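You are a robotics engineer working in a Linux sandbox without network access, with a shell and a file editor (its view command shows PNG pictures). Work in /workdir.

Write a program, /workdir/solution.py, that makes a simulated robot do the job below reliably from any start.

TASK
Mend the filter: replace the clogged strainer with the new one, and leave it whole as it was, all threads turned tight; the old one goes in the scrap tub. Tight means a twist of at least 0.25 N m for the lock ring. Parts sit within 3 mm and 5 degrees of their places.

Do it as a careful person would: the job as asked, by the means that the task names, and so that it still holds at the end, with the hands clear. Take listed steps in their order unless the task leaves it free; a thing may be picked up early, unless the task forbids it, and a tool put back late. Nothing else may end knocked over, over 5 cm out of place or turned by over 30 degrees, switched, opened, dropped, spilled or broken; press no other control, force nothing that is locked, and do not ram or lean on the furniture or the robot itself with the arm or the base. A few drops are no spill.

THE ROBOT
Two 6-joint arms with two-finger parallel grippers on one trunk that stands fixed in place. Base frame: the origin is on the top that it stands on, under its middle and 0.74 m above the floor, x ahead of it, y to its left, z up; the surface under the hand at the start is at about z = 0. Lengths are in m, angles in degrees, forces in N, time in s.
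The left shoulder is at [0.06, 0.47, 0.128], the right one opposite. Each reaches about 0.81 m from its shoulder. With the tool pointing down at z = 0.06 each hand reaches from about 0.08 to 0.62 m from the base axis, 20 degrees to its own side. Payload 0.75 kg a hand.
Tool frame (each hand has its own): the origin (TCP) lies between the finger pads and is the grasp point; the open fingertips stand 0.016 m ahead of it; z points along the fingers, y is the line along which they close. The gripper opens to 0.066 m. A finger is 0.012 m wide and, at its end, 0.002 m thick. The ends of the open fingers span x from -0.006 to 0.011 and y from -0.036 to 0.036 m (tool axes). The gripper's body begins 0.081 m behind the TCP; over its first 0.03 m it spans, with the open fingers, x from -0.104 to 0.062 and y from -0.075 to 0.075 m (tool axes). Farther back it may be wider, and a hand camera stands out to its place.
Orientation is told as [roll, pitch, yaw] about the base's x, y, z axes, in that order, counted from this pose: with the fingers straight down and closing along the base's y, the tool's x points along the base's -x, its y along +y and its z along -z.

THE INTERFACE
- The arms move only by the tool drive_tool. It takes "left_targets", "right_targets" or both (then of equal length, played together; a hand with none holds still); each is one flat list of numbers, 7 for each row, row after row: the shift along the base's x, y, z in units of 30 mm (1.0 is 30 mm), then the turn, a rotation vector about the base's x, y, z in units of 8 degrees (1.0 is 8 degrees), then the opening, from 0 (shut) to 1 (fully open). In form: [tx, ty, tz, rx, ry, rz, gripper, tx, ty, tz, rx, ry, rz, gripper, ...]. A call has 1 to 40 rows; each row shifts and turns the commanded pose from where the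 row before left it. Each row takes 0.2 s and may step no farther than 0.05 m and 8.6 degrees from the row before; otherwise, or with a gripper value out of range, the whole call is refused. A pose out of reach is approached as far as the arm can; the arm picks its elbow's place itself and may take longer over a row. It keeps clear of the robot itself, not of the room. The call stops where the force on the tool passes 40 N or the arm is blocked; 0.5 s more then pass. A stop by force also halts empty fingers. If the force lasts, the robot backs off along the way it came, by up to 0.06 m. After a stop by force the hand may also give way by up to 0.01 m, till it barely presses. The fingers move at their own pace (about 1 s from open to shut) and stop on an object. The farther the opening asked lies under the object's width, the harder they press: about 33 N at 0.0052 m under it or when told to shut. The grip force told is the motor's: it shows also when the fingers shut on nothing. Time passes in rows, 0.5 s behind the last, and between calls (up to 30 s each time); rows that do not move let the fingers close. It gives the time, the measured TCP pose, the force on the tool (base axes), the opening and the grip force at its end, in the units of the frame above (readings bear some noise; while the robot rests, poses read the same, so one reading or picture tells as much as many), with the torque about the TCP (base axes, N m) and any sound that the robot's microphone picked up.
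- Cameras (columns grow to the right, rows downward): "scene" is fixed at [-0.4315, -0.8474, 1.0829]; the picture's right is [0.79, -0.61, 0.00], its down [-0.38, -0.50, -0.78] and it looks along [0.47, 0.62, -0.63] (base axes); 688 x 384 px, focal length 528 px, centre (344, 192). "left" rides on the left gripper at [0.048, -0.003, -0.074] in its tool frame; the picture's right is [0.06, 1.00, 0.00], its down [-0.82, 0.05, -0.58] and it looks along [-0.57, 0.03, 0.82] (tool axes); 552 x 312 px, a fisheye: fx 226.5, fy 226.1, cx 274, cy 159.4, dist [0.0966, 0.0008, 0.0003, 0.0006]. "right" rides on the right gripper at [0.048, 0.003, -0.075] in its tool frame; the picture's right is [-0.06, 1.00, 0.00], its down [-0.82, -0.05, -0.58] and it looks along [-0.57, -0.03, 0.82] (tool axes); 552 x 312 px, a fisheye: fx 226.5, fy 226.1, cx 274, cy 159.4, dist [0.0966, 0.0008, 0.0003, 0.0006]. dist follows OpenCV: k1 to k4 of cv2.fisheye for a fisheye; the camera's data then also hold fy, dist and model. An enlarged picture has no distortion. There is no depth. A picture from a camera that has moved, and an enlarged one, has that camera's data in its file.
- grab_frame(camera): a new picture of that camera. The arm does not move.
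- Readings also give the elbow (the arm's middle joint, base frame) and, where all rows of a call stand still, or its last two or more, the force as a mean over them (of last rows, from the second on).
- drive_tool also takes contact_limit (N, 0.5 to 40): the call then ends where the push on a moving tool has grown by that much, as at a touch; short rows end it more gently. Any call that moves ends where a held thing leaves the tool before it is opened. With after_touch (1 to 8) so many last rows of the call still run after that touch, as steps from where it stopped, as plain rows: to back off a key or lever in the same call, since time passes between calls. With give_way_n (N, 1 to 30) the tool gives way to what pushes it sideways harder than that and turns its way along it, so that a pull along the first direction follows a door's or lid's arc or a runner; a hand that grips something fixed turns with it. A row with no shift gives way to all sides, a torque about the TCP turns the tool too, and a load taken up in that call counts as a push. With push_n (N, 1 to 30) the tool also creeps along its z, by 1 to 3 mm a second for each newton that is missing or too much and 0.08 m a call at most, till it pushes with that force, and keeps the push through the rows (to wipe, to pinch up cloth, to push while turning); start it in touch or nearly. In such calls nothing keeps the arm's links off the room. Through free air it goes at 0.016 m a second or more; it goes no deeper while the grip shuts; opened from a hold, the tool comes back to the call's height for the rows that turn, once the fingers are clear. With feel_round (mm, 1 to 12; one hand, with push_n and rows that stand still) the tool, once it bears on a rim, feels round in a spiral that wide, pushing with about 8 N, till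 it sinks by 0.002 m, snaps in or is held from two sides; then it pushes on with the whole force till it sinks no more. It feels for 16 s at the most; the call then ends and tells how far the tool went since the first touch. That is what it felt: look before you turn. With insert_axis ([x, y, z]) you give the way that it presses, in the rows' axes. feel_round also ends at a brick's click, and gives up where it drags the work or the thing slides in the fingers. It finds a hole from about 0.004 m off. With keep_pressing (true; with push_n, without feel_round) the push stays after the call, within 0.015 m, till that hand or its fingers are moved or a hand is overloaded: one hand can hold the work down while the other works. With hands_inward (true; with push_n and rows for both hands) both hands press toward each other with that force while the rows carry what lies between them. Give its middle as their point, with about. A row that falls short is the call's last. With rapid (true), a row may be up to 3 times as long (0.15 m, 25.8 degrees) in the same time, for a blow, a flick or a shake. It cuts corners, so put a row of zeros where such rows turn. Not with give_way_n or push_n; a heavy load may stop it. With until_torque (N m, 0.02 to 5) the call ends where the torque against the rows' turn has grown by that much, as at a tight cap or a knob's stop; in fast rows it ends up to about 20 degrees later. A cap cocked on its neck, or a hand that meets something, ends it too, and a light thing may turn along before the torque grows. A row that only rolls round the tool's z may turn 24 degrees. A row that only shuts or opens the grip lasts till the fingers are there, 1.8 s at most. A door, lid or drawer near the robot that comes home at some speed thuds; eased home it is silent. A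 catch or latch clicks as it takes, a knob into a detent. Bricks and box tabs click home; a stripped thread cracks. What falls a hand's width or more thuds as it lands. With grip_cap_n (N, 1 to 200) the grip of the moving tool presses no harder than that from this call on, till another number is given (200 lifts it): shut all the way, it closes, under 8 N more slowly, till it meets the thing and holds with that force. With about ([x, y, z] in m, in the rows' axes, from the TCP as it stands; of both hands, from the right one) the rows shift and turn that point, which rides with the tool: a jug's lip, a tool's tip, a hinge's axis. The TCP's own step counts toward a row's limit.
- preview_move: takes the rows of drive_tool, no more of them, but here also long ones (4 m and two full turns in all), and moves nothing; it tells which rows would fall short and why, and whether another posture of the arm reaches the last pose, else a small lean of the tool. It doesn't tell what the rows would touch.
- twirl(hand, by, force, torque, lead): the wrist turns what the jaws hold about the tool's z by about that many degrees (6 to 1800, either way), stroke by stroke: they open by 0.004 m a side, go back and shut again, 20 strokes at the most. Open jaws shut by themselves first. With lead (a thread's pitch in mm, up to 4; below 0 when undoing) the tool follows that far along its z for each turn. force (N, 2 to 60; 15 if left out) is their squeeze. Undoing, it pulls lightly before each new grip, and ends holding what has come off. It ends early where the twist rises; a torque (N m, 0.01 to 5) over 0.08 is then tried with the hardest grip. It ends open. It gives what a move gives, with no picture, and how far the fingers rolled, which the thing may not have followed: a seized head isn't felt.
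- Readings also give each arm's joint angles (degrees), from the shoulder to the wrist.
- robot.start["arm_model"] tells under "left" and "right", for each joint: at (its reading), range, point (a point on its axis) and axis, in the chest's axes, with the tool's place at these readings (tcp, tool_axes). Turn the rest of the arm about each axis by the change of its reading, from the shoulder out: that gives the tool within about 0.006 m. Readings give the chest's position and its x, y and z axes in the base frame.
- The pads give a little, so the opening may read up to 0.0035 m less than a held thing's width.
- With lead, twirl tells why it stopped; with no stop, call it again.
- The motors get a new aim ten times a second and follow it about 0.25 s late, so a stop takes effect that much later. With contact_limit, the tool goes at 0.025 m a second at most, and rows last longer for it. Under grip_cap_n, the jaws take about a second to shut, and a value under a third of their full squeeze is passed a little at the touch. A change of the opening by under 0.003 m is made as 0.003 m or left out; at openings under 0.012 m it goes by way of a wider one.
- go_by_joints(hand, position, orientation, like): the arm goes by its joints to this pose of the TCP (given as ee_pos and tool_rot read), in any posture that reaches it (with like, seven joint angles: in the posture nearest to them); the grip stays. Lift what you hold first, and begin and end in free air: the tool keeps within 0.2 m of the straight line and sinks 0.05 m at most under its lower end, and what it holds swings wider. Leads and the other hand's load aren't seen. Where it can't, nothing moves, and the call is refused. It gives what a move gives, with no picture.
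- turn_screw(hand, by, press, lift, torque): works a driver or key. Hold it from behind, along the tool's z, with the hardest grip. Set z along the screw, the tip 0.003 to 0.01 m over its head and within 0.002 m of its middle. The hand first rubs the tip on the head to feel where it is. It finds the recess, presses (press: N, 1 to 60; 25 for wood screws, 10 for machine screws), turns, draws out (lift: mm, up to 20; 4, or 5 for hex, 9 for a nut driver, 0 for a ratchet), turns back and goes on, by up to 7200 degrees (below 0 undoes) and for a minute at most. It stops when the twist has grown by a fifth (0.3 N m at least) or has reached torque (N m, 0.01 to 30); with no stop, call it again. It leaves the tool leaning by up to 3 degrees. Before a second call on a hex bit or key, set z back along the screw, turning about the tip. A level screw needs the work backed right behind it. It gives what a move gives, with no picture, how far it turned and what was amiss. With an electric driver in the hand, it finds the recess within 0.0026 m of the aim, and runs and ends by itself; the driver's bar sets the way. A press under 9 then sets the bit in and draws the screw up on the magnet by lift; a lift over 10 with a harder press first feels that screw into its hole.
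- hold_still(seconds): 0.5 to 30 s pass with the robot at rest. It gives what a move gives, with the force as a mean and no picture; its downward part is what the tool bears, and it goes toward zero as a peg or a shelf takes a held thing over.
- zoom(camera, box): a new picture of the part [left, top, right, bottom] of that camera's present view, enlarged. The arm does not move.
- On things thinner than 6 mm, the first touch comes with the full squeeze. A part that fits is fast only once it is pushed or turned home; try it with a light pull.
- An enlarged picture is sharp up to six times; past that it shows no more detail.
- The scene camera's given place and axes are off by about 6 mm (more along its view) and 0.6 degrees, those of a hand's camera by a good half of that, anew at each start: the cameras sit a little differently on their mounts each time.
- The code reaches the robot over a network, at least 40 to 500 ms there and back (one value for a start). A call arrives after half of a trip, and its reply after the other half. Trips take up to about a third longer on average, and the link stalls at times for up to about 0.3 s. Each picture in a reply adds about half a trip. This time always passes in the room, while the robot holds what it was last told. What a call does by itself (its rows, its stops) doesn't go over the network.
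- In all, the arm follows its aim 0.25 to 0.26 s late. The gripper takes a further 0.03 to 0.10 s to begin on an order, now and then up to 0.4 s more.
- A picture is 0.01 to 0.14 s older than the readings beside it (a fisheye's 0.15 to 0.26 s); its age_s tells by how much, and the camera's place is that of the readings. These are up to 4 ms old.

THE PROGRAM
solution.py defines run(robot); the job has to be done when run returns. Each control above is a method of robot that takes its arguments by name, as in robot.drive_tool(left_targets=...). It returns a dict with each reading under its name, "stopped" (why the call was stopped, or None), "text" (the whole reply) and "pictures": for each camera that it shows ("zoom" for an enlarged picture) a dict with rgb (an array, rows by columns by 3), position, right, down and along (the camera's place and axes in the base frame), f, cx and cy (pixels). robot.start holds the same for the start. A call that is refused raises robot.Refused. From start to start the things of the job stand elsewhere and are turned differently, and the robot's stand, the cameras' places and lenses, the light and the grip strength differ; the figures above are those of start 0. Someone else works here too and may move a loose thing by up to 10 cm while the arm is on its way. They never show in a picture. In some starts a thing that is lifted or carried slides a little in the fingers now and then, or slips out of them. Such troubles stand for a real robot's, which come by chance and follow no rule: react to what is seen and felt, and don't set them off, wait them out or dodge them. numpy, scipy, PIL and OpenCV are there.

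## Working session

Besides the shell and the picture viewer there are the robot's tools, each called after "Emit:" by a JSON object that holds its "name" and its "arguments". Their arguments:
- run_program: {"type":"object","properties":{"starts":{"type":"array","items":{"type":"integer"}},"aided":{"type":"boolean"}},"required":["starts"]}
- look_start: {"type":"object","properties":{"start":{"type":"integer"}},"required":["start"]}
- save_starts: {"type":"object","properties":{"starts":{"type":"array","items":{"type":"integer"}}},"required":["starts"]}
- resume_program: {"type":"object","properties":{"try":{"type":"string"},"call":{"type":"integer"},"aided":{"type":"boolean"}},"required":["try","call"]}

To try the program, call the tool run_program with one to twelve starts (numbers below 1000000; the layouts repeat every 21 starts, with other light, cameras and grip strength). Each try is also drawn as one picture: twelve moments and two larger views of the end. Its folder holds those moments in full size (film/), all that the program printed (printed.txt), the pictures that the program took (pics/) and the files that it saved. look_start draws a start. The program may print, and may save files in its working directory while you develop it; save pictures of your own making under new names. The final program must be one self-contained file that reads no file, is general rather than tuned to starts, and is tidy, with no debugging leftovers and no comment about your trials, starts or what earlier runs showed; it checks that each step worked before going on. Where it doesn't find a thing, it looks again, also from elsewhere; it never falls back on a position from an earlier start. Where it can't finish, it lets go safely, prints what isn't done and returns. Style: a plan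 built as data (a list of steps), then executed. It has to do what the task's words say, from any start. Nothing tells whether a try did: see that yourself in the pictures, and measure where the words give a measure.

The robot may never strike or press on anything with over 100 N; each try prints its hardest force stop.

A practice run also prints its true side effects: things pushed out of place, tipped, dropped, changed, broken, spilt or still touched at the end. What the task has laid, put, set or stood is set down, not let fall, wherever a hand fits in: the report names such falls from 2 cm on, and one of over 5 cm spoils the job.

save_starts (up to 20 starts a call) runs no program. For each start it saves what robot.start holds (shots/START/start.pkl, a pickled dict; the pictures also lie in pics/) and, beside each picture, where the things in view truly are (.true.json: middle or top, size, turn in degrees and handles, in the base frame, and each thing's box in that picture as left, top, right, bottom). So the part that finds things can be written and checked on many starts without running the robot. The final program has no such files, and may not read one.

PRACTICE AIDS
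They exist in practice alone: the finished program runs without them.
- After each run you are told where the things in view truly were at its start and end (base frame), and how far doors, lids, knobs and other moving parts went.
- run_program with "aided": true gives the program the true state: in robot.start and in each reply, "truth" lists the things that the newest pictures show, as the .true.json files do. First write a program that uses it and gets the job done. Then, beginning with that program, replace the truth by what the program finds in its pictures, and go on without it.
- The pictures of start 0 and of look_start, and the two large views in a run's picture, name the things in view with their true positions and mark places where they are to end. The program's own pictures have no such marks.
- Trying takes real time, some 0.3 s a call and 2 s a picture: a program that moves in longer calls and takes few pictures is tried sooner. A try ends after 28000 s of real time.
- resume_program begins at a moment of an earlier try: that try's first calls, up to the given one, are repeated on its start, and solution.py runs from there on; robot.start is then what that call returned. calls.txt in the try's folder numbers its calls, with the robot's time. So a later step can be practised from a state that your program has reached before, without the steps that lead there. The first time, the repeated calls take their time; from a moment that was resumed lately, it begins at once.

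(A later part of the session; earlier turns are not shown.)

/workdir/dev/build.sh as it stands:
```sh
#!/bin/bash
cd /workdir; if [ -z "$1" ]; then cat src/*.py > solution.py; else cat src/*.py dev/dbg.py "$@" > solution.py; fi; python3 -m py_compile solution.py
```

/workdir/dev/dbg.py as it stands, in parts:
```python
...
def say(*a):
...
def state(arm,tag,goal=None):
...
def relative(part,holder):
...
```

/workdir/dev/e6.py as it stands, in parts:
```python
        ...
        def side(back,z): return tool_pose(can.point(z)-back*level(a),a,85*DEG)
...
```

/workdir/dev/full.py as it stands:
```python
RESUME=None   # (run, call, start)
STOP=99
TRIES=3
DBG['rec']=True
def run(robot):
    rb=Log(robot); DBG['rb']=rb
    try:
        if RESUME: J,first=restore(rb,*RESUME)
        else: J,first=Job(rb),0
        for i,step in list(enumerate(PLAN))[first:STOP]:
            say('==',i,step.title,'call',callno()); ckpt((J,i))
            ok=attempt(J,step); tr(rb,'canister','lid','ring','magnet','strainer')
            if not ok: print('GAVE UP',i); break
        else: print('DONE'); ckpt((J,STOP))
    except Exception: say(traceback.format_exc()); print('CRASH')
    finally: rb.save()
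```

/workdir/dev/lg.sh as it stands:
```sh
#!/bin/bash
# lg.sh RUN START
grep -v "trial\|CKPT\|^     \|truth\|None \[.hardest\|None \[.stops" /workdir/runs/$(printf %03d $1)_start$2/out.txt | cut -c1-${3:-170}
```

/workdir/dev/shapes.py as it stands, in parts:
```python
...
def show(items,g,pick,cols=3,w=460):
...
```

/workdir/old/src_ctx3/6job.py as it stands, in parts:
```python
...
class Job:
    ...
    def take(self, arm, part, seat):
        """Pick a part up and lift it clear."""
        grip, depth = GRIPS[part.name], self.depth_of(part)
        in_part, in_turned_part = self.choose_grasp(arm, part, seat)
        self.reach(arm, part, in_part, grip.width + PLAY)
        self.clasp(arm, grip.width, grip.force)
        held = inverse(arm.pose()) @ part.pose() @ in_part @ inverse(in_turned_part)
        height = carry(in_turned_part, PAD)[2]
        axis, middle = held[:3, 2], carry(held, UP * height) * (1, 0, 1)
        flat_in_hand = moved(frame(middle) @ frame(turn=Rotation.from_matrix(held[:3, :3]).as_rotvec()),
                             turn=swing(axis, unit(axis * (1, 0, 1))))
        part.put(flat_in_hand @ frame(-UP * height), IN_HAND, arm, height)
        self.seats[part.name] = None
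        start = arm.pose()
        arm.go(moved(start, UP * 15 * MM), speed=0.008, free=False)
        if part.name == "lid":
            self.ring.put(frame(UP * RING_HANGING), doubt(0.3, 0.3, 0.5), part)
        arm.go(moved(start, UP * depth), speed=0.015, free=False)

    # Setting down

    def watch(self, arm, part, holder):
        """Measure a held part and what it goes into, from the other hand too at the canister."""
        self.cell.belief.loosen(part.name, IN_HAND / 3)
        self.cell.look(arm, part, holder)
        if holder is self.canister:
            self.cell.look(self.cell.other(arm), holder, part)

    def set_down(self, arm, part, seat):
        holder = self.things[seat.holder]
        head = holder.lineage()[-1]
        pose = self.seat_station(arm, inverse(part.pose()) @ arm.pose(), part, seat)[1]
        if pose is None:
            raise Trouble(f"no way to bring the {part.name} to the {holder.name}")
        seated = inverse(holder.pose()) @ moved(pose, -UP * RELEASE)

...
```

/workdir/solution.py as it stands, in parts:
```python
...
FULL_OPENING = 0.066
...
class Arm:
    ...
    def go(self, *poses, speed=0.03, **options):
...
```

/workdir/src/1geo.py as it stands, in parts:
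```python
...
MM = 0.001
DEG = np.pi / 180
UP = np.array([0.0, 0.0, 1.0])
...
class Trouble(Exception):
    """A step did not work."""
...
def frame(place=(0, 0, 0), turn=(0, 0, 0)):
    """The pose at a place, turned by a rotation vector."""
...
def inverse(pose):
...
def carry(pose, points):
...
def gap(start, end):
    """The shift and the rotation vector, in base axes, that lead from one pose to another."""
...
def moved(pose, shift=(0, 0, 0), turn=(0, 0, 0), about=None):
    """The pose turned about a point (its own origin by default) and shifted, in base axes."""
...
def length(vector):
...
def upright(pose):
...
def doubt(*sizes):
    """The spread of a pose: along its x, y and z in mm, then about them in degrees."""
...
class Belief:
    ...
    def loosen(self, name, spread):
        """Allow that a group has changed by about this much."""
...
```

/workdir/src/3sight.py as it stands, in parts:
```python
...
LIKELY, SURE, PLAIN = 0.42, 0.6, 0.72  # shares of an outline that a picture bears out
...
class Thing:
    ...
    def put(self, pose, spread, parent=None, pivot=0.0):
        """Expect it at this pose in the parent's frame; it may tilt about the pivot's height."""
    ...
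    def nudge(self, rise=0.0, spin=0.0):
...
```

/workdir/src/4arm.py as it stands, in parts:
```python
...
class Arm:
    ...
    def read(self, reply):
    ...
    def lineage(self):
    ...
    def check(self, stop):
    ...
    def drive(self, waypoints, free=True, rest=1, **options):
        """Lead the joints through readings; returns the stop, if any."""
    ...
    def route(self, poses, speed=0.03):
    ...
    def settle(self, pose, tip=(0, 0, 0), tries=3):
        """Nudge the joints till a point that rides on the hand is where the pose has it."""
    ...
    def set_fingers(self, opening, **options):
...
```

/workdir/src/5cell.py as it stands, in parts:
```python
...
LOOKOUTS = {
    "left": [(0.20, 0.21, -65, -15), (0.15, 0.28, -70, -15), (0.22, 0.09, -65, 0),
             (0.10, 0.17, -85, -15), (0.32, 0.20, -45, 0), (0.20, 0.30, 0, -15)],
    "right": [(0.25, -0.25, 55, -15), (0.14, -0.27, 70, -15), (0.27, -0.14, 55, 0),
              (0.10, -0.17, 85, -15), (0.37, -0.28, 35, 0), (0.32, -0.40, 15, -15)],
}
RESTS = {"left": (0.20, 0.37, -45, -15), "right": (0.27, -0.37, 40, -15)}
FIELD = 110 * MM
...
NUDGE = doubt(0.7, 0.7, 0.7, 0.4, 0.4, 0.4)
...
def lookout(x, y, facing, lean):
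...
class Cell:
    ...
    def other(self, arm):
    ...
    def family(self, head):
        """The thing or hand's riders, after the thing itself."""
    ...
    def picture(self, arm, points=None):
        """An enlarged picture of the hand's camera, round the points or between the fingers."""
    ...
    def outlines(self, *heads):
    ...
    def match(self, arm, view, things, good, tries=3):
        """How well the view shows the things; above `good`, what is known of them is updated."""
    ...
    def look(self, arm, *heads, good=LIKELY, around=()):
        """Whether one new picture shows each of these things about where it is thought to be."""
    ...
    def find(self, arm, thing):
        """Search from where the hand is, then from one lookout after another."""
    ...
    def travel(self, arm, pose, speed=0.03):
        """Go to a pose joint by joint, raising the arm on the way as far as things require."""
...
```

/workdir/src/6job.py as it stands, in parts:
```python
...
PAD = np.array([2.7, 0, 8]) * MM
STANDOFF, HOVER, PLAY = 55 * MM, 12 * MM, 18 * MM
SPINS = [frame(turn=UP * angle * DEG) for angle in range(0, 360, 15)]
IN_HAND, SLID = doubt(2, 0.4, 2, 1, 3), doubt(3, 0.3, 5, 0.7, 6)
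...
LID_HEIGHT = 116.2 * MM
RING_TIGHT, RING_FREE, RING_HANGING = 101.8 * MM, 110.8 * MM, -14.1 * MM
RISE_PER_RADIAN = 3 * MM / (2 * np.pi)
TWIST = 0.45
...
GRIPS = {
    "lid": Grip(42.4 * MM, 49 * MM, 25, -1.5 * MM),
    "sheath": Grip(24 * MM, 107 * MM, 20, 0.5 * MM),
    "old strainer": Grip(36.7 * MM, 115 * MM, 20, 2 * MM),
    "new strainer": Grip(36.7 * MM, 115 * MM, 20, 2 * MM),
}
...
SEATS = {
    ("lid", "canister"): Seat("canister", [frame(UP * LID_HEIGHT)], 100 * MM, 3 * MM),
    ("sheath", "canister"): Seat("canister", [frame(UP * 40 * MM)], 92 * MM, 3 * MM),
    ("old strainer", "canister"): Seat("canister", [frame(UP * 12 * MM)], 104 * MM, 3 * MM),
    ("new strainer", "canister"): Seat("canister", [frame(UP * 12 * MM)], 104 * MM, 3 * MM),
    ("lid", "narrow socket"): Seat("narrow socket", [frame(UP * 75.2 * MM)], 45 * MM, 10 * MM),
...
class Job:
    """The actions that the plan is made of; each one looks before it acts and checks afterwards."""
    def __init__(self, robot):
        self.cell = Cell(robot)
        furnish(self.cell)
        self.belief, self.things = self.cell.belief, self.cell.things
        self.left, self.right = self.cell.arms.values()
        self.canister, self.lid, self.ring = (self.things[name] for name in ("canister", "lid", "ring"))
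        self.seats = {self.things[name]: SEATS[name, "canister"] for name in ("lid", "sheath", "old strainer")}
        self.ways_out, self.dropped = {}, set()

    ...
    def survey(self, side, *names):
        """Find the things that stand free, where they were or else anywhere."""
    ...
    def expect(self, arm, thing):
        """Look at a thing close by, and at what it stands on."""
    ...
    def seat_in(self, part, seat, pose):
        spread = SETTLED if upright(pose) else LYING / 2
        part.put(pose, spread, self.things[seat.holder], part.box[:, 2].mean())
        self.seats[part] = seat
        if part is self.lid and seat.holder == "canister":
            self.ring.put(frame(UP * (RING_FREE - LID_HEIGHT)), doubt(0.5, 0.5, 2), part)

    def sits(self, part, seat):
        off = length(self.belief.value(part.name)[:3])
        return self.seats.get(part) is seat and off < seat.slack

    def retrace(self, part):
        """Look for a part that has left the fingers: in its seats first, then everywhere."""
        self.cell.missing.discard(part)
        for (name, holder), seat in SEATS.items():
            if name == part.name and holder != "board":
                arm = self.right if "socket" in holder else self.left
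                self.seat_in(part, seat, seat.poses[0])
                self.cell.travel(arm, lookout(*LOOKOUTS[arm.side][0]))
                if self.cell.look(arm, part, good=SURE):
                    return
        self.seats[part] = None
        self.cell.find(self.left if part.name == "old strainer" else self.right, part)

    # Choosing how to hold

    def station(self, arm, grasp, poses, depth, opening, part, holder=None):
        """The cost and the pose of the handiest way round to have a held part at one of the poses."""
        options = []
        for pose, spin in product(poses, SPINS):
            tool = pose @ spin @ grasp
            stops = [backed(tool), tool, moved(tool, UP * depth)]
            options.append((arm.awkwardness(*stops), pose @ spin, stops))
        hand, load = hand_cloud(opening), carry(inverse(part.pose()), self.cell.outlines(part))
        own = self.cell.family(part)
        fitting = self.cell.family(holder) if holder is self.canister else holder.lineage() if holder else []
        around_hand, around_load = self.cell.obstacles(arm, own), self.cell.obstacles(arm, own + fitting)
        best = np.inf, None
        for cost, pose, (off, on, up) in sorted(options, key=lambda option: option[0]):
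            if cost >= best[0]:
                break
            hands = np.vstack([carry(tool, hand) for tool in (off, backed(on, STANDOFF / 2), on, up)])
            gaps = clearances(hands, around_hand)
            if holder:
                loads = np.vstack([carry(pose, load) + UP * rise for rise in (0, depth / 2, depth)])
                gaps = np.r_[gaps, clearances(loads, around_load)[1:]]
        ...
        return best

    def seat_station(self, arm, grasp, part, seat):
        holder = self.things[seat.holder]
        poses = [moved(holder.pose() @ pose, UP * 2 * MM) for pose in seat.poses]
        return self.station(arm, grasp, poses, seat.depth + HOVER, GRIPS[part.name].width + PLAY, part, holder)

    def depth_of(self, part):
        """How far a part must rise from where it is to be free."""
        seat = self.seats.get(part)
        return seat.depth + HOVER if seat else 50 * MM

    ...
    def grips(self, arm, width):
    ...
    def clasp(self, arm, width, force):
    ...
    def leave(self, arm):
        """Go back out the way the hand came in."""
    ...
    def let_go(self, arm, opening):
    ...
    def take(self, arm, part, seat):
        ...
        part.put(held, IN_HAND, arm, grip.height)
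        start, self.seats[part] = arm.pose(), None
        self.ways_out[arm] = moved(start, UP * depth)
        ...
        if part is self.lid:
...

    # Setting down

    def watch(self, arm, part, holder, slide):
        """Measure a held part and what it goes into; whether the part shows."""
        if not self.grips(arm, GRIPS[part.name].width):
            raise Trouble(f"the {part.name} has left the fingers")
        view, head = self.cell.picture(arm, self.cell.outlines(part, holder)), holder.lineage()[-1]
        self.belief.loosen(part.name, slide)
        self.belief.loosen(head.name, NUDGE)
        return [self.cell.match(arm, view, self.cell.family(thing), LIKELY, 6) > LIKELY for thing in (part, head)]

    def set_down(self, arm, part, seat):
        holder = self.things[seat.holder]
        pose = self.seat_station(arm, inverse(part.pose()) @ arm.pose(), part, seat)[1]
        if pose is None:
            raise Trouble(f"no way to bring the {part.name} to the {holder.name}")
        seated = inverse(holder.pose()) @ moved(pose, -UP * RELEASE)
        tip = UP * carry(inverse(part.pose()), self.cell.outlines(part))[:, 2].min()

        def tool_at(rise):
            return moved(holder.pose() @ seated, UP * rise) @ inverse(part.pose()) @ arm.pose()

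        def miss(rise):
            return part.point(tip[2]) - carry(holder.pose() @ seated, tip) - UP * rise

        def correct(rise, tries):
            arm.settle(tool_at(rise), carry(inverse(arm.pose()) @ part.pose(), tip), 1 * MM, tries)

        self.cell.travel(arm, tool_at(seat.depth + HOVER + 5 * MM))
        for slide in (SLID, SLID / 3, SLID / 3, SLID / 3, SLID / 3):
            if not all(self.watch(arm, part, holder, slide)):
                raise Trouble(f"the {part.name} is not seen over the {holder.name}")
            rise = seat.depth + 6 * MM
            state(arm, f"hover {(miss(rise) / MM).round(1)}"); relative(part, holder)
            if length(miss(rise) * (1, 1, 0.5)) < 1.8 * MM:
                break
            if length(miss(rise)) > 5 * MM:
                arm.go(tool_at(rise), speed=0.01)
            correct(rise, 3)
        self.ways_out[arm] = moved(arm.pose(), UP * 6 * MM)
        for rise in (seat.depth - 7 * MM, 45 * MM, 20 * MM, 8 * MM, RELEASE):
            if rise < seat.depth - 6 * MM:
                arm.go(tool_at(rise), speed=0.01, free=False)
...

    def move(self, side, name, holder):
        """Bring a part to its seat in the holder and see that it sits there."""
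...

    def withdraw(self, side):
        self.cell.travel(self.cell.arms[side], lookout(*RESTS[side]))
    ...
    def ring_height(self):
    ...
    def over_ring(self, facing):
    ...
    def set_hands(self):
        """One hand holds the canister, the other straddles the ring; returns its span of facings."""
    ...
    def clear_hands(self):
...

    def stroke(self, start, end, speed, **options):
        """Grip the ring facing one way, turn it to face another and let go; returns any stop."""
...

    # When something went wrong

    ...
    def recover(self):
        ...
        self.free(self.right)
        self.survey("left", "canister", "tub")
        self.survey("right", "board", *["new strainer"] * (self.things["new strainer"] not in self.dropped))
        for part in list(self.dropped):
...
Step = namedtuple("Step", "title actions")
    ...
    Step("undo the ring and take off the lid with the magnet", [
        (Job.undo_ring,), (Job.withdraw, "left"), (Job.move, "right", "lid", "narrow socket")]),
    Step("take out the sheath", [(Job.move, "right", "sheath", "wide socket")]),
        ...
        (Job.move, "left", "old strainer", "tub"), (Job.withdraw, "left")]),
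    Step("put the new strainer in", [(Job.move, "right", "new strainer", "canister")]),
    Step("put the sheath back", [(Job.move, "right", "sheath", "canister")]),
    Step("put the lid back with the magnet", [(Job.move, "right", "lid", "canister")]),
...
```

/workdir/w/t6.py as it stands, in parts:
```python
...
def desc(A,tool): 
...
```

```bash
cd /workdir && cp src/6job.py w/6job_old.py && python3 - <<'E'
import re
p='src/6job.py'; s=open(p).read()
def rep(a,b,n=1):
    global s
    assert s.count(a)>=1,a
    s=s.replace(a,b) if n==0 else s.replace(a,b,n)
def between(a,b,new):
    global s
    i=s.index(a); j=s.index(b,i); s=s[:i]+new+s[j:]
rep('''        self.seats = {self.things[name]: SEATS[name, "canister"] for name in ("lid", "sheath", "old strainer")}
''','')
rep('''        self.seats[part] = seat
''','')
between('    def sits(self','    # Choosing how to hold','''    def sits(self, part, seat):
        middle, holder = part.box.mean(0), self.things[seat.holder]
        misses = [carry(part.pose(), middle) - carry(holder.pose() @ pose, middle) for pose in seat.poses]
        return not isinstance(part.parent, Arm) and length(np.array(misses)).min() < seat.slack

    def retrace(self, part):
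        """Look for a part that has left the fingers: in its seats first, then everywhere."""
        self.cell.missing.discard(part)
        for (name, holder), seat in SEATS.items():
            if name == part.name and holder != "board":
                arm = self.right if "socket" in holder else self.left
                self.seat_in(part, seat, seat.poses[0])
                self.cell.travel(arm, lookout(*LOOKOUTS[arm.side][0]))
                if self.cell.look(arm, part, good=SURE):
                    return
        self.cell.find(self.left if part.name == "old strainer" else self.right, part)

''')
rep('''        seat = self.seats.get(part)
''','''        seat = part.parent and SEATS[part.name, part.parent.name]
''')
between('        start, self.seats[part] = arm.pose(), None','    # Setting down','''        start = arm.pose()
        self.ways_out[arm] = moved(start, UP * depth)
        arm.go(moved(start, UP * FIRST_LIFT), speed=0.008, free=False)
        state(arm, "lifted", moved(start, UP * FIRST_LIFT))
        if part is self.lid and not self.ring_hangs(arm) and origin is self.canister:
            arm.go(start, speed=0.005, free=False)
            arm.drive([], rest=20, push_n=25, insert_axis=[0, 0, -1])
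            self.seat_in(part, SEATS["lid", "canister"], frame(UP * LID_HEIGHT))
            self.let_go(arm, grip.width + PLAY)
            raise Trouble("the lock ring is still on its thread")
        self.leave(arm)

    def ring_hangs(self, arm):
        """Whether the ring hangs from the lifted lid, rather than holding on to the canister."""
        view, merits = self.cell.picture(arm, self.cell.outlines(self.lid, self.canister)), []
        for height in (RING_FREE - LID_HEIGHT - FIRST_LIFT, RING_FREE - LID_HEIGHT, RING_HANGING):
            self.ring.put(frame(UP * height), doubt(0.3, 0.3, 1), self.lid)
            merits.append(self.cell.match(arm, view, self.cell.family(self.lid), np.inf, 1))
        say("ring_hangs", np.round(merits, 2))
        return merits[-1] == max(merits)

''')
between('    def watch(self','    def move(self','''    def watch(self, arm, part, holder, slide):
        """Measure a held part and what it goes into; whether both show.

        Over the canister, which the part often hides, the other hand's camera helps from the side.
        """
        if not self.grips(arm, GRIPS[part.name].width):
            raise Trouble(f"the {part.name} has left the fingers")
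        heads, seen = (part, holder.lineage()[-1]), []
        self.belief.loosen(part.name, slide)
        self.belief.loosen(heads[1].name, NUDGE)
        for viewer in [arm] + [self.cell.other(arm)] * (holder is self.canister):
            view = self.cell.picture(viewer, self.cell.outlines(part, holder))
            seen.append([self.cell.match(viewer, view, self.cell.family(head), LIKELY, 6) > LIKELY
                         for head in heads])
        return np.any(seen, axis=0).all()

    def set_down(self, arm, part, seat):
        holder, grip = self.things[seat.holder], GRIPS[part.name]
        pose = self.seat_station(arm, inverse(part.pose()) @ arm.pose(), part, seat)[1]
        if pose is None:
            raise Trouble(f"no way to bring the {part.name} to the {holder.name}")
        seated = inverse(holder.pose()) @ pose
        foot = UP * carry(inverse(part.pose()), self.cell.outlines(part))[:, 2].min()

        def tool_at(rise):
            return moved(holder.pose() @ seated, UP * rise) @ inverse(part.pose()) @ arm.pose()

        def miss(rise):
            return carry(part.pose(), foot) - carry(holder.pose() @ seated, foot) - UP * rise

        def correct(rise, tries):
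            arm.settle(tool_at(rise), carry(inverse(arm.pose()) @ part.pose(), foot), tries)

        self.cell.travel(arm, tool_at(seat.depth + HOVER + 5 * MM))
        rise = seat.depth + 6 * MM
        for slide in (SLID, SLID / 3, SLID / 3, SLID / 3, SLID / 3):
            if not self.watch(arm, part, holder, slide):
                raise Trouble(f"the {part.name} is not seen over the {holder.name}")
            state(arm, f"hover {(miss(rise) / MM).round(1)}"); relative(part, holder)
            if length(miss(rise) * (1, 1, 0.5)) < 2 * MM:
                break
            if length(miss(rise)) > 5 * MM:
                arm.go(tool_at(rise), speed=0.01)
            correct(rise, 2)
        self.ways_out[arm] = moved(arm.pose(), UP * 6 * MM)
        for rise in (seat.depth - 7 * MM, 45 * MM, 15 * MM, grip.release):
            if rise < seat.depth - 6 * MM:
                arm.go(tool_at(rise), speed=0.01)
                self.watch(arm, part, holder, SLID / 4)
                state(arm, f"rise {rise / MM:.0f} {(miss(rise) / MM).round(1)}"); relative(part, holder)
                if miss(rise)[2] > 5 * MM:
                    raise Trouble(f"the {part.name} does not go down into the {holder.name}")
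        correct(grip.release, 2)
        state(arm, f"release {(miss(0) / MM).round(1)}")
        self.seat_in(part, seat, seated)
        self.let_go(arm, grip.width + PLAY)

''')
rep('''        poses = [moved(holder.pose() @ pose, UP * 2 * MM) for pose in seat.poses]
''','''        poses = [holder.pose() @ pose for pose in seat.poses]
''')
rep('''for rise in (0, depth / 2, depth)])''','''for rise in (2 * MM, depth / 2, depth)])''')
rep('''    def withdraw(self, side):''','''    def stand_up(self, side, name):
        """Stand a lying strainer on the board, where it can be taken from above."""
        if not upright(self.things[name].pose()):
            self.move(side, name, "board")

    def withdraw(self, side):''')
between('    def stroke(self','    # When something went wrong','''    def grip_ring(self, facing):
        self.left.set_fingers(FULL_OPENING)
        self.left.go(self.over_ring(facing))
        self.expect(self.left, self.canister)
        self.left.settle(self.over_ring(facing), tries=2)
        self.clasp(self.left, 58.7 * MM, 200)
        state(self.left, f"gripped, ring {self.ring_height() / MM:.1f}", self.over_ring(facing))

    def turn_ring(self, angle, draw, speed, **options):
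        """Turn the gripped ring along its thread, the hand's aim `draw` higher.

        Returns the stop, if any, and by how much more than the thread's lead the ring has risen.
        """
        arm, gripped, holding = self.left, self.left.pose(), self.right.pose()
        drawn = moved(gripped, UP * draw)
        goal = moved(drawn, UP * RISE_PER_RADIAN * angle) @ frame(turn=-UP * angle)
        stop = arm.drive(arm.route([drawn, goal], speed), free=False, **options)
        way = gap(gripped, arm.pose()) - gap(holding, self.right.pose())
        state(arm, f"turned {way[5] / DEG:.0f} rose {way[2] / MM:.1f}", goal); state(self.right, "   holder", holding)
        self.ring.nudge(min(RISE_PER_RADIAN * way[5], RING_FREE - self.ring_height()))
        self.belief.loosen("ring", doubt(0, 0, 1))
        return stop, way[2] - RISE_PER_RADIAN * way[5]

    def undo_ring(self):
        """Turn the ring stroke by stroke till a light pull lifts it off its thread."""
        if self.lid.parent is not self.canister:
            return
        low, high = self.set_hands()
        for _ in range(int(6 * 2 * np.pi / (high - low))):
            self.grip_ring(low)
            if self.ring_height() < RING_FREE - 2.5 * MM:
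                self.left.check(self.turn_ring(high - low, 1 * MM, 0.03)[0])
            elif self.turn_ring(high - low, 6 * MM, 0.025, until_torque=0.35)[1] > 3 * MM:
                self.ring.nudge(RING_FREE - self.ring_height())
                self.clear_hands()
                return
        raise Trouble("the lock ring does not come undone")

    def tighten_ring(self):
        low, high = self.set_hands()
        for _ in range(int(6 * 2 * np.pi / (high - low))):
            self.grip_ring(high)
            near = self.ring_height() < RING_TIGHT + 2.5 * MM
            if self.turn_ring(low - high, -1.5 * MM, 0.008 if near else 0.025, until_torque=TWIST)[0]:
                say(self.left.reply["text"])
                self.clear_hands()
                return
        raise Trouble("the lock ring does not get tight")

''')
rep('''STANDOFF, HOVER, PLAY = 55 * MM, 12 * MM, 18 * MM''','''STANDOFF, HOVER, PLAY, FIRST_LIFT = 55 * MM, 12 * MM, 18 * MM, 35 * MM''')
rep('''        self.survey("left", "canister", "tub")
        self.survey("right", "board", *''','''        self.survey("left", "canister", *["tub"] * (len(self.cell.family(self.things["tub"])) == 1))
        self.survey("right", "board", *''')
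rep('''        (Job.undo_ring,), (Job.withdraw, "left"), (Job.move, "right", "lid", "narrow socket")]),''','''        (Job.undo_ring,), (Job.withdraw, "left"), (Job.stand_up, "right", "new strainer"),
        (Job.move, "right", "lid", "narrow socket")]),''')
rep('''    Step("put the new strainer in", [(Job.move, "right", "new strainer", "canister")]),''','''    Step("put the new strainer in", [
        (Job.stand_up, "right", "new strainer"), (Job.move, "right", "new strainer", "canister")]),''')
open(p,'w').write(s)
p='src/5cell.py'; s=open(p).read()
rep('"left": (0.20, 0.37, -45, -15)','"left": (0.20, 0.33, -85, 0)')
open(p,'w').write(s)
E
cat w/t6.py
```

```text
import sys; sys.path.insert(0,'dev'); sys.path.insert(0,'w')
from off import *
def load(s):
    T={}
    for f in glob.glob(f'shots/{s}/pics/*.true.json'):
        for t in json.load(open(f))['things']:
            if 'centre' in t: T[t['name']]=t
    return T
F=Fake('runs/018_start1')
def desc(A,tool): 
    q=A.posture(tool); return f"f{np.degrees(heading(tool[:3,1]))-90:.0f} l{np.degrees(np.arccos(-tool[2,2])):.0f}"
for s in map(int,sys.argv[1:]):
    T=load(s); J=Job(F); C=J.cell; th=J.things; C.missing=set(); t0=time.time()
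    c=T.get('filter canister',T.get('red magnet')); th['canister'].put(frame([*c['centre'][:2],0]),doubt(1,1))
    b=T['service board']; th['board'].put(frame([*b['centre'][:2],0],UP*(b['yaw']+90)*DEG),doubt(1,1))
    b=T['scrap tub']; th['tub'].put(frame([*b['centre'][:2],0],UP*(b['yaw'])*DEG),doubt(1,1))
    b=T['strainer']; th['new strainer'].put(frame(b['centre'],UP*(b['yaw']+90)*DEG)@frame(turn=(0,b['tilt']*DEG,0))@frame(-UP*.06),doubt(1,1))
    out=[]
    cost,p=J.station(J.right,grasp_pose(.083,85),[th['canister'].pose()],0,.066,th['canister']); out.append(f"hold {cost:.1f} {desc(J.right,p@grasp_pose(.083,85)) if p is not None else ''}")
    out.append(f"turn {J.left.awkwardness(tool_pose(th['canister'].point(.18),J.left.bearing(th['canister'].point()))):.1f}")
    for act,*a in [x for st in PLAN for x in st.actions]:
        if act is Job.move:
            A,part,seat=C.arms[a[0]],th[a[1]],SEATS[a[1],a[2]]
            try:
                g,g0=J.choose_grasp(A,part,seat); cost,p=J.seat_station(A,g0,part,seat)
                c0=J.station(A,g,[part.pose()],J.depth_of(part),GRIPS[part.name].width+PLAY,part)[0] if upright(part.pose()) else A.awkwardness(part.pose()@g)
                out.append(f"{a[1][:3]} {desc(A,part.pose()@g)} {c0:.0f}>{cost:.0f}")
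            except Trouble as e: out.append(f'{a[1]} NONE')
            part.put(seat.poses[0],doubt(1,1),th[seat.holder]); J.seats[part]=seat
            if a[1]=='lid': J.ring.put(frame(UP*(RING_HANGING if a[2]!='canister' else -.0054)),doubt(1),part)
    print(s,' | '.join(out),f'{time.time()-t0:.1f}s')
```

```bash
cd /workdir && python3 - <<'E'
p='w/t6.py'; s=open(p).read()
s=s.replace("""        if act is Job.move:
""","""        if act is Job.stand_up and not upright(th[a[1]].pose()): act,a=Job.move,a+['board']
        if act is Job.move:
""")
s=s.replace("part.put(seat.poses[0],doubt(1,1),th[seat.holder]); J.seats[part]=seat","part.put(seat.poses[0] if a[2]!='board' or p is None else inverse(th['board'].pose())@p,doubt(1,1),th[seat.holder]); out[-1]+=' '+desc(A,p@g0)+str((part.base[:2,3]*1e3).round()) if a[2]=='board' and p is not None else ''")
open(p,'w').write(s)
E
cat dev/off.py; dev/build.sh dev/full.py; python3 w/t6.py 1 12 15 18 5 16
```

```text
import sys,glob,os; sys.path.insert(0,'/workdir/dev')
from mont import mont
exec(''.join(open(f).read() for f in sorted(glob.glob('/workdir/src/*.py'))+['/workdir/dev/dbg.py']))
del print
def say(*a): print(*a)
DBG['save']=False
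def loadpic(f):
    p=json.load(open(f[:-4]+'.json')); p['rgb']=cv2.imread(f)[:,:,::-1].copy(); return p
class Fake:
    def __init__(s,run):
        s.log=pickle.load(open(run+'/log.pkl','rb')); s.start=dict(s.log[0][2]); s.start['pictures']={c:loadpic(f'{run}/pics/000_{c}.png') for c in ('left','right','scene')}
        files=sorted(glob.glob(run+'/pics/*.png'))[3:]; s.shots=[]; last=dict(s.log[0][2]); k=0
        for i,(n,kw,d) in enumerate(s.log[1:],1):
            last={**last,**d}
            if n in('zoom','grab_frame'): s.shots.append(dict(file=files[k],h=kw['camera'],r=last,call=i)); k+=1
        s.truth={t['name']:t for t in s.log[0][2].get('truth',[]) if 'centre' in t}
1 hold 0.1 f75 l85 | turn 0.0 | new f-185 l5 1>3 f24 l85[-10. -10.] | lid f75 l35 0>0 | she f75 l25 4>0 | old f-60 l85 4>5 | new f39 l25 0>5 | she f39 l35 0>4 | lid f39 l35 0>0 2.5s
12 hold 0.0 f75 l85 | turn 0.0 | new f-183 l15 0>4 f-62 l75[-10. -65.] | lid f75 l35 0>1 | she f75 l25 4>0 | old f-75 l85 4>6 | new f13 l25 1>5 | she f58 l25 0>4 | lid f58 l35 1>0 2.5s
15 hold 0.1 f75 l85 | turn 0.0 | new f9 l5 0>4 f21 l85[-10. -10.] | lid f75 l35 1>1 | she f75 l35 4>1 | old f-60 l85 4>5 | new f51 l35 0>5 | she f51 l35 0>4 | lid f36 l35 0>1 2.5s
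18 hold 0.2 f60 l85 | turn 0.0 | new f-103 l25 3>4 f-179 l65[-65. -65.] | lid f75 l25 0>0 | she f75 l25 4>0 | old f-60 l85 10>5 | new f-269 l15 1>5 | she f46 l25 0>4 | lid f31 l25 0>0 2.5s
5 hold 0.1 f75 l85 | turn 0.0 | lid f75 l35 1>0 | she f75 l35 4>0 | old f-60 l85 4>4 | new f40 l35 0>5 | she f54 l35 0>4 | lid f39 l35 0>1 1.5s
16 hold 0.4 f60 l85 | turn 0.0 | lid f75 l25 0>0 | she f75 l15 4>7 | old f-60 l85 4>5 | new f5 l15 1>5 | she f46 l25 0>4 | lid f31 l25 0>0 2.6s
```

Emit:
{"name": "run_program", "arguments": {"starts": [5,12], "aided": true}}

```text
start 5: the program ran to its end; ended at 486 s after 320 calls; force stops 0; side effects: none; picture: runs/025_start5/film.png
truly, at the start (base frame, m): filter canister middle [0.281, 0.09, 0.058], turned -99.0 degrees; strainer middle [0.261, -0.259, 0.069], turned -50.0 degrees; filter lid middle [0.281, 0.09, 0.136], turned -99.0 degrees; lock ring middle [0.281, 0.09, 0.112], turned -99.0 degrees; red magnet middle [0.281, 0.09, 0.111], turned -99.0 degrees; scrap tub top [0.27, 0.314, 0.004], turned -81.0 degrees; leaflet middle [0.516, 0.407, 0.133], turned -75.0 degrees; scrap tub middle [0.27, 0.314, 0.025], turned -81.0 degrees; service board middle [0.292, -0.228, 0.027], turned -81.0 degrees
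truly, at the end (base frame, m): filter canister middle [0.28, 0.093, 0.058], turned -98.0 degrees; strainer middle [0.261, -0.259, 0.069], turned -50.0 degrees; magnet sheath middle [0.343, -0.158, 0.064], turned -119.0 degrees; filter lid middle [0.361, -0.277, 0.094], turned -132.0 degrees; lock ring middle [0.361, -0.278, 0.071], turned -94.0 degrees; red magnet middle [0.361, -0.277, 0.07], turned -132.0 degrees; clogged strainer middle [0.333, -0.068, 0.023], turned -163.0 degrees; scrap tub top [0.27, 0.314, 0.004], turned -81.0 degrees; scrap tub middle [0.27, 0.314, 0.025], turned -81.0 degrees; service board middle [0.292, -0.228, 0.027], turned -81.0 degrees; leaflet middle [0.516, 0.407, 0.133], turned -75.0 degrees
Trying to lay the clogged strainer in the tub: the old strainer is not where it was
Trying to lay the clogged strainer in the tub: the old strainer is not where it was
Trying to lay the clogged strainer in the tub: the old strainer is not where it was
GAVE UP 3

start 12: the program ran to its end; ended at 426 s after 237 calls; force stops 0; side effects: none; picture: runs/025_start12/film.png
truly, at the start (base frame, m): filter canister middle [0.186, 0.079, 0.058], turned -86.0 degrees; strainer middle [0.032, -0.245, 0.019], turned -93.0 degrees; filter lid middle [0.186, 0.079, 0.136], turned -86.0 degrees; lock ring middle [0.186, 0.079, 0.112], turned -86.0 degrees; red magnet middle [0.186, 0.079, 0.111], turned -86.0 degrees; scrap tub top [0.163, 0.283, 0.004], turned -85.0 degrees; leaflet middle [0.425, 0.358, 0.133], turned -96.0 degrees; scrap tub middle [0.163, 0.283, 0.025], turned -85.0 degrees; service board middle [0.217, -0.235, 0.027], turned -92.0 degrees; plug middle [0.592, -0.66, 0.134], turned -90.0 degrees
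truly, at the end (base frame, m): filter canister middle [0.189, 0.084, 0.058], turned -87.0 degrees; strainer middle [0.032, -0.245, 0.019], turned -93.0 degrees; filter lid middle [0.19, 0.083, 0.136], turned -93.0 degrees; lock ring middle [0.189, 0.084, 0.121], turned -159.0 degrees; red magnet middle [0.19, 0.083, 0.111], turned -93.0 degrees; scrap tub top [0.163, 0.283, 0.004], turned -85.0 degrees; scrap tub middle [0.163, 0.283, 0.025], turned -85.0 degrees; service board middle [0.217, -0.235, 0.027], turned -92.0 degrees; leaflet middle [0.425, 0.358, 0.133], turned -96.0 degrees
Trying to undo the ring and take off the lid with the magnet: the right hand has no free way
Trying to undo the ring and take off the lid with the magnet: the right hand has no free way
Trying to undo the ring and take off the lid with the magnet: the right hand has no free way
GAVE UP 1
```

```bash
cd /workdir && dev/lg.sh 25 5 | grep -v "^  fit.* 0\.[5-9][0-9]  \[" | tail -n 110; echo; dev/lg.sh 25 12 | grep -v "^  fit.* 0\.[5-9][0-9]  \[" | tail -n 32
```

```text
== 0 find the things call 0
  fit11 c19 L tub 1.00  [-4.4 -1.  -1.1] [ 0.7 -0.1] 0.1s
== 1 undo the ring and take off the lid with the magnet call 20
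[36] reached right p [277.   88.6  86.2] miss [-0.3  0.3 -0.1] [0.2 0.1 0.2] F [-0.8 -2.7  1.4] T [-0.06 -0.02  0.  ] o 66.0
[45] reached left p [278.7  93.3 124.9] miss [-0.4  0.   0.8] [ 0. -0. -0.] F [ 1.2 -0.7  2. ] T [0.05 0.01 0.02] o 66.0
[50] gripped, ring 102.1 left p [279.5  93.2 123.2] miss [-0.1 -0.3 -1. ] [0.3 0.  0. ] F [ 2.3 -4.4  0.1] T [ 0.11 -0.14 -0.05] o 58.8
[52] turned 140 rose 1.1 left p [279.3  94.2 124.2] miss [-0.1  1.1 -1.1] [-0.5  0.  -0.4] F [ 1.9 -1.8 -1.5] T [ 0.11 -0.19 -0.09] o 58.8
[52]    holder right p [278.6  89.1  86.1] miss [-0.2  0.2 -0.1] [0. 0. 0.] F [-1.4 -2.   1.5] T [-0.03  0.19  0.02] o 56.7
[59] gripped, ring 103.2 left p [280.3  92.8 126.4] miss [ 0.4 -0.7  1.2] [-0.2 -0.1 -0.3] F [-1.1  2.7  0.2] T [-0.16 -0.02 -0.05] o 58.2
[61] turned 140 rose 1.4 left p [280.1  95.5 127.8] miss [-0.2  2.7 -0.8] [ 0.1 -0.  -0.6] F [ 1.2  0.7 -1.7] T [ 0.18 -0.41 -0.09] o 58.2
[61]    holder right p [279.   89.1  86.1] miss [ 0.2 -0.1 -0. ] [ 0.1  0.1 -0.1] F [-0.9 -2.3  1.6] T [-0.05  0.26  0.12] o 56.7
[67] gripped, ring 104.3 left p [280.2  94.  126. ] miss [-0.6  0.5 -0.3] [-0.  -0.1 -0.3] F [-2.8  2.7  0.1] T [-0.04 -0.01  0.01] o 57.9
[69] turned 140 rose 1.2 left p [280.7  93.4 127.2] miss [ 0.5 -0.7 -1. ] [-0.4 -0.1 -0.3] F [ 2.2 -3.2 -2. ] T [ 0.06 -0.06 -0.08] o 57.9
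[69]    holder right p [279.9  89.1  86.2] miss [-0.3  0.3 -0. ] [-0. -0.  0.] F [-0.5  0.3  1.4] T [-0.04  0.1   0.06] o 56.7
[74] gripped, ring 105.4 left p [280.6  93.3 127.6] miss [-0.2 -0.1  0.2] [ 0.1 -0.2  0. ] F [-1.4  2.3  0.4] T [-0.06  0.06  0.07] o 58.2
[76] turned 139 rose 1.1 left p [281.1  94.2 128.8] miss [ 0.5  1.  -1. ] [-0.1  0.1 -0.6] F [ 1.9 -2.1 -1.2] T [ 0.18  0.14 -0.12] o 58.2
[76]    holder right p [280.   88.9  86.2] miss [-0.  -0.1  0.1] [ 0.  0. -0.] F [-0.3 -1.2  1.3] T [-0.06  0.04 -0.02] o 56.7
[81] gripped, ring 106.6 left p [281.3  92.9 129.1] miss [ 0.2 -0.5  0.5] [ 0.1 -0.1 -0.3] F [-0.6  1.4  0. ] T [-0.02 -0.09  0.12] o 58.8
[83] turned 140 rose 1.0 left p [281.2  94.6 130.3] miss [-0.2  1.6 -0.9] [-0.   0.1 -0.5] F [ 1.1 -0.1 -5.6] T [-0.05 -0.06 -0.09] o 58.8
[83]    holder right p [280.   89.   86.2] miss [-0.  -0.   0.2] [ 0.   0.2 -0.1] F [ 0.  -1.   0.6] T [-0.01  0.12  0.02] o 56.7
[89] gripped, ring 107.7 left p [281.3  92.8 129.4] miss [ 0.5 -0.8 -0.3] [-0.2 -0.2 -0.4] F [-0.   0.4  1.2] T [0.   0.15 0.1 ] o 58.8
[91] turned 140 rose 0.9 left p [282.   94.9 130.6] miss [ 0.7  2.1 -1. ] [ 0.1  0.1 -0.1] F [ 0.1  0.6 -3.2] T [ 0.14 -0.17 -0.1 ] o 58.8
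[91]    holder right p [281.2  88.6  86.3] miss [ 1.5 -0.6  0.3] [ 0.1  0.2 -0.3] F [-0.8 -2.   1.2] T [0.03 0.25 0.06] o 56.7
[98] gripped, ring 108.9 left p [281.4  93.8 131.2] miss [-0.1  0.5  0.4] [-0.3  0.1  0.1] F [-2.6  3.2 -0. ] T [-0.07  0.   -0.11] o 58.2
[100] turned 139 rose 1.6 left p [280.4  94.  133.3] miss [-1.   0.2 -5.1] [ 0.2  0.4 -0.7] F [ 2.2 -4.1 -5.8] T [-0.08 -0.36 -0.12] o 58.2
[100]    holder right p [279.   89.9  86.6] miss [-1.9  1.2  0.5] [0.2 0.4 0.1] F [0.7 0.2 0.5] T [-0.06  0.31  0.09] o 56.7
[106] gripped, ring 109.9 left p [280.4  93.9 131.3] miss [-0.1  0.2 -0.7] [-0.2 -0.  -0.1] F [ 3.  -4.5  0.3] T [ 0.06  0.14 -0.01] o 57.9
[108] turned 139 rose 5.6 left p [279.7  94.1 137.5] miss [-0.7  0.2 -0.9] [-0.5  0.4 -0.5] F [ 2.8 -2.8  0. ] T [ 0.04 -0.02 -0.09] o 57.9
[108]    holder right p [277.8  90.6  86.8] miss [-1.1  0.5  0.6] [0.2 0.2 0.1] F [0.2 1.4 0.7] T [-0.06  0.08 -0.04] o 56.7
[128] reached right p [279.6  91.2 173.1] miss [ 0.5 -0.8 -0.1] [-0.1  0.  -0.2] F [-1.6 -4.8  0. ] T [-0.05  0.02 -0.04] o 60.0
[130] lifted right p [278.9  93.7 203.2] miss [-0.9  0.2 -6.2] [-0.4  0.2  0.3] F [-0.1 -0.4 -4. ] T [ 0.   -0.02  0.03] o 42.0
ring_hangs [0.39 0.43 0.67]
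[135] hover [-1.2 -2.   9.5] right p [ 357.9 -279.9  193.9]  F [ 3.7  0.9 -0.2] T [-0.03  0.06  0.04] o 42.0
[139] hover [-0.6  0.6 -0.6] right p [ 355.6 -279.6  183.8]  F [ 0.7 -0.1 -3.9] T [-0.06  0.08  0.03] o 42.0
[141] rise 38 [ 1.1 -1.2  3. ] right p [ 357.6 -279.4  174.4]  F [-0.1  0.9  3.9] T [-0.04  0.28  0.03] o 42.0
[143] rise 15 [-1.8  0.1 -0.8] right p [ 355.1 -279.   147.6]  F [ 0.8  0.5 -0.7] T [-0.08  0.1  -0.03] o 42.0
[145] rise -2 [-1.   0.4  2.6] right p [ 357.3 -277.8  134.5]  F [-1.5  0.2  5.3] T [-0.05  0.27  0.  ] o 42.0
[147] release [2.7 3.  1.1] right p [ 357.9 -277.6  134.4]  F [-2.7 -0.2  8. ] T [-0.01  0.32 -0.02] o 42.0
== 2 take out the sheath call 150
[161] reached right p [278.8  91.6 155.5] miss [-0.5 -0.4  0.4] [-0.1 -0.1 -0. ] F [-2.  -4.8  0.3] T [-0.08 -0.01 -0.03] o 42.0
[163] lifted right p [276.9  94.1 187. ] miss [-0.9 -0.  -4.9] [-0.4  0.1  0.2] F [ 1.   0.6 -2.6] T [ 0.05 -0.04  0.05] o 24.0
   # 166 drive_tool None ['heard: thud']
  fit57 c167 R board 0.45  [ 0.1  0.2 -0.1] [-0.  0.] 0.8s
[167] hover [ 0.   1.4 10.5] right p [ 339.3 -159.2  187. ]  F [3.3 2.8 0.2] T [-0.02  0.09 -0.02] o 24.0
[169] hover [ 0.5  0.2 -1. ] right p [ 339.7 -160.7  175.6]  F [0.1 0.8 0.7] T [-0.08  0.05 -0.04] o 24.0
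[171] rise 38 [-0.  -1.6  0.2] right p [ 339.3 -161.5  163.8]  F [0.7 0.2 1.6] T [-0.04  0.06  0.05] o 24.0
[173] rise 15 [-0.3 -1.3 -0.5] right p [ 339.3 -161.1  140. ]  F [ 1.3 -0.3  1.6] T [-0.07  0.04 -0.01] o 24.0
[175] rise 0 [-0.8  1.1  0.6] right p [ 338.  -159.6  126.6]  F [ 0.  -0.6  2.7] T [-0.11  0.05  0.01] o 24.0
[177] release [0.9 1.5 1.1] right p [ 339.6 -159.3  126.6]  F [-1.9 -2.   1.6] T [ 0.02 -0.01  0.04] o 24.0
== 3 lay the clogged strainer in the tub call 180
  fit68 c187 L canister 0.45  [-0.7 -3.3 -1.1] [ 0.6 -0.1] 0.5s
  fit69 c187 L old strainer 0.10 FAIL [0. 0. 0.] [0. 0.] 0.3s
  fit70 c188 L canister 0.46 FAIL [0. 0. 0.] [0. 0.] 0.5s
  fit71 c188 L old strainer 0.27 FAIL [0. 0. 0.] [0. 0.] 0.3s
!! 188 Trying to lay the clogged strainer in the tub: the old strainer is not where it was
  fit72 c201 L canister 0.53 FAIL [0. 0. 0.] [0. 0.] 0.9s
  fit73 c203 L canister 0.48 FAIL [0. 0. 0.] [0. 0.] 1.2s
  fit74 c206 L canister 0.46 FAIL [0. 0. 0.] [0. 0.] 1.1s
  fit75 c209 L canister 0.46 FAIL [0. 0. 0.] [0. 0.] 1.0s
  fit76 c210 L canister 0.15 FAIL [0. 0. 0.] [0. 0.] 1.0s
  fit77 c214 L canister 0.52 FAIL [0. 0. 0.] [0. 0.] 1.3s
  fit78 c215 L canister 0.24 FAIL [0. 0. 0.] [0. 0.] 1.0s
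  fit79 c218 L canister 0.16 FAIL [0. 0. 0.] [0. 0.] 1.1s
  fit80 c222 L canister 0.51 FAIL [0. 0. 0.] [0. 0.] 1.3s
  fit81 c226 L canister 0.05 FAIL [0. 0. 0.] [0. 0.] 1.0s
  fit82 c227 L canister 0.16 FAIL [0. 0. 0.] [0. 0.] 1.0s
  fit83 c232 R canister 0.10 FAIL [0. 0. 0.] [0. 0.] 1.1s
  fit84 c235 R canister 0.20 FAIL [0. 0. 0.] [0. 0.] 1.2s
  fit85 c236 R canister 0.03 FAIL [0. 0. 0.] [0. 0.] 1.2s
  fit90 c253 L canister 0.47  [ 0.3 -4.4 -2.5] [0.1 0.1] 0.5s
  fit91 c253 L old strainer 0.07 FAIL [0. 0. 0.] [0. 0.] 0.3s
  fit92 c254 L canister 0.49 FAIL [0. 0. 0.] [0. 0.] 0.6s
  fit93 c254 L old strainer 0.22 FAIL [0. 0. 0.] [0. 0.] 0.3s
!! 254 Trying to lay the clogged strainer in the tub: the old strainer is not where it was
  fit94 c266 L canister 0.47 FAIL [0. 0. 0.] [0. 0.] 0.8s
  fit95 c268 L canister 0.48 FAIL [0. 0. 0.] [0. 0.] 1.1s
  fit96 c271 L canister 0.47 FAIL [0. 0. 0.] [0. 0.] 1.1s
  fit97 c274 L canister 0.46 FAIL [0. 0. 0.] [0. 0.] 1.0s
  fit98 c275 L canister 0.14 FAIL [0. 0. 0.] [0. 0.] 1.2s
  fit99 c279 L canister 0.50 FAIL [0. 0. 0.] [0. 0.] 1.2s
  fit100 c282 L canister 0.19 FAIL [0. 0. 0.] [0. 0.] 1.1s
  fit101 c286 L canister 0.47 FAIL [0. 0. 0.] [0. 0.] 1.2s
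  fit102 c290 L canister 0.07 FAIL [0. 0. 0.] [0. 0.] 1.2s
  fit103 c291 L canister 0.15 FAIL [0. 0. 0.] [0. 0.] 1.3s
  fit104 c296 R canister 0.07 FAIL [0. 0. 0.] [0. 0.] 1.3s
  fit105 c297 R canister 0.18 FAIL [0. 0. 0.] [0. 0.] 1.3s
  fit106 c298 R canister 0.27 FAIL [0. 0. 0.] [0. 0.] 1.3s
  fit107 c299 R canister 0.23 FAIL [0. 0. 0.] [0. 0.] 0.6s
  fit108 c302 R canister 0.23 FAIL [0. 0. 0.] [0. 0.] 1.2s
  fit113 c319 L canister 0.46  [ 0.6 -2.9 -3.3] [0.  0.1] 0.5s
  fit114 c319 L old strainer 0.09 FAIL [0. 0. 0.] [0. 0.] 0.3s
  fit115 c320 L canister 0.50 FAIL [0. 0. 0.] [0. 0.] 0.6s
  fit116 c320 L old strainer 0.43 FAIL [0. 0. 0.] [0. 0.] 0.3s
!! 320 Trying to lay the clogged strainer in the tub: the old strainer is not where it was
!! 320 GAVE UP 3

[68]    holder right p [186.   76.   86.8] miss [ 0.2 -0.6  0.1] [ 0.1  0.1 -0. ] F [-0.8 -2.1  2.3] T [-0.05 -0.01  0.  ] o 56.1
[74] gripped, ring 105.5 left p [188.5  80.  127.9] miss [ 0.5 -0.7  0.4] [-0.1  0.1 -0. ] F [-1.9  2.9  0.8] T [0.06 0.09 0.02] o 58.8
[76] turned 140 rose 1.0 left p [189.5  82.  129. ] miss [ 1.   2.  -1.1] [ 0.2 -0.  -0. ] F [ 0.  -0.2  0.4] T [ 0.19  0.   -0.07] o 58.8
[76]    holder right p [187.5  76.   86.7] miss [ 1.4 -0.2  0.1] [ 0.1  0.2 -0.3] F [-0.2 -2.6  2.8] T [-0.03  0.1   0.01] o 56.1
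[82] gripped, ring 106.7 left p [188.9  80.6 127.9] miss [ 0.2 -0.  -0.8] [0.1 0.  0.1] F [-1.8  3.6 -0.1] T [-0.12  0.05 -0.04] o 58.1
[84] turned 139 rose 1.3 left p [188.8  81.5 129.2] miss [-0.1  0.9 -0.9] [ 0.   0.1 -0.6] F [ 2.  -1.3 -1.1] T [ 0.1   0.13 -0.08] o 58.5
[84]    holder right p [187.2  76.2  86.7] miss [ 0.  -0.1  0. ] [ 0.1 -0.   0.1] F [-1.1 -0.4  0.7] T [-0.06  0.    0.05] o 56.1
[89] gripped, ring 107.8 left p [189.2  80.5 130. ] miss [ 0.  -0.3  0.2] [ 0.3  0.  -0.2] F [-0.5  3.4  1.7] T [0.14 0.03 0.04] o 57.8
[91] turned 139 rose 1.2 left p [189.2  81.2 131.3] miss [ 0.   0.7 -0.9] [ 0.1  0.1 -0.2] F [ 1.6  0.7 -1.2] T [ 0.06  0.21 -0.08] o 57.8
[91]    holder right p [187.5  76.1  86.8] miss [ 0.2 -0.2  0.1] [ 0.   0.1 -0. ] F [-1.2 -2.9  2.1] T [-0.03 -0.04 -0.01] o 56.1
[97] gripped, ring 109.0 left p [189.6  80.2 131.1] miss [ 0.3 -0.4  0. ] [-0.2  0.  -0.4] F [-1.2  3.8 -0.2] T [ 0.08 -0.3   0.03] o 58.1
[99] turned 139 rose 1.5 left p [190.7  81.3 133.2] miss [ 1.1  1.1 -5. ] [ 0.5  0.2 -0.7] F [ 0.7  0.6 -9.3] T [ 0.01 -0.09 -0.07] o 58.1
[99]    holder right p [188.7  76.3  87.4] miss [1.1 0.2 0.7] [ 0.1  0.1 -0.1] F [-0.2 -1.   2.1] T [0.08 0.05 0.05] o 56.1
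[105] gripped, ring 110.3 left p [190.1  80.7 131.2] miss [ 0.2 -0.  -1. ] [-0.1  0.1 -0.3] F [-0.5 -0.8  1.8] T [-0.06 -0.14  0.08] o 58.8
[107] turned 139 rose 7.4 left p [190.4  79.5 138.8] miss [ 0.3 -1.2  0.3] [-0.3  0.  -0.2] F [-0.4  0.1 -1.8] T [ 0.07  0.06 -0.03] o 58.8
[107]    holder right p [187.6  76.8  86.8] miss [-0.9  0.4  0.1] [ 0.1  0.1 -0. ] F [-0.1  0.7  0.5] T [-0.11 -0.03 -0.03] o 56.1
!! 115 Trying to undo the ring and take off the lid with the magnet: the right hand has no free way
  fit28 c129 L tub 1.00  [-0.8 -0.8  0. ] [ 0.1 -0.1] 0.1s
[149] reached right p [187.6  76.4  86.7] miss [-0.8 -0.1  0.5] [ 0.3 -0.   0.1] F [-1.2 -2.6  1.1] T [0.1  0.04 0.01] o 66.0
[160] reached left p [190.   82.7 132.7] miss [ 0.5  0.  -0.6] [ 0.2  0.  -0. ] F [ 1.6 -4.  -0.4] T [-0.03 -0.04 -0.03] o 66.0
[164] gripped, ring 111.3 left p [189.3  82.9 133. ] miss [-0.3  0.1 -0.4] [-0.1 -0.3 -0. ] F [ 2.4 -4.3  0.7] T [0.03 0.1  0.  ] o 58.5
[166] turned 140 rose 6.5 left p [188.6  82.7 139.5] miss [-0.7 -0.2 -0.6] [-0.4 -0.  -0.3] F [-1.   2.7 -1.8] T [-0.05  0.03 -0.03] o 58.5
[166]    holder right p [188.3  78.1  85.9] miss [-0.1  0.2  0.1] [-0.  0.  0.] F [-0.8 -3.7  1.8] T [-0.08  0.16  0.08] o 56.1
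!! 174 Trying to undo the ring and take off the lid with the magnet: the right hand has no free way
  fit39 c189 L tub 1.00  [-0.7 -0.2  0.2] [ 0.  -0.1] 0.1s
[210] reached right p [188.8  77.9  85.7] miss [ 0.5 -0.  -0.5] [-0.   0.2 -0.3] F [-0.9 -2.5  2.5] T [-0.04  0.05  0.02] o 66.0
[223] reached left p [189.6  84.  134.1] miss [-0.2  0.1  1. ] [ 0.  -0.1 -0. ] F [0. 1. 0.] T [-0.02  0.   -0.04] o 66.0
[227] gripped, ring 111.1 left p [190.   84.2 133.3] miss [0.1 0.1 0.2] [0.1 0.1 0.1] F [-0.5  0.7  3.2] T [-0.02 -0.05  0.01] o 58.8
[229] turned 140 rose 8.4 left p [191.2  83.7 141.7] miss [ 1.2 -0.4  1.3] [-0.3  0.   0. ] F [ 0.7 -0.1 -1.6] T [-0.05 -0.01 -0.08] o 58.8
[229]    holder right p [188.   79.7  85.9] miss [-0.4  0.3  0.1] [-0.  -0.   0.1] F [-1.  -3.4  1.2] T [0.06 0.16 0.05] o 56.1
!! 237 Trying to undo the ring and take off the lid with the magnet: the right hand has no free way
!! 237 GAVE UP 1
```

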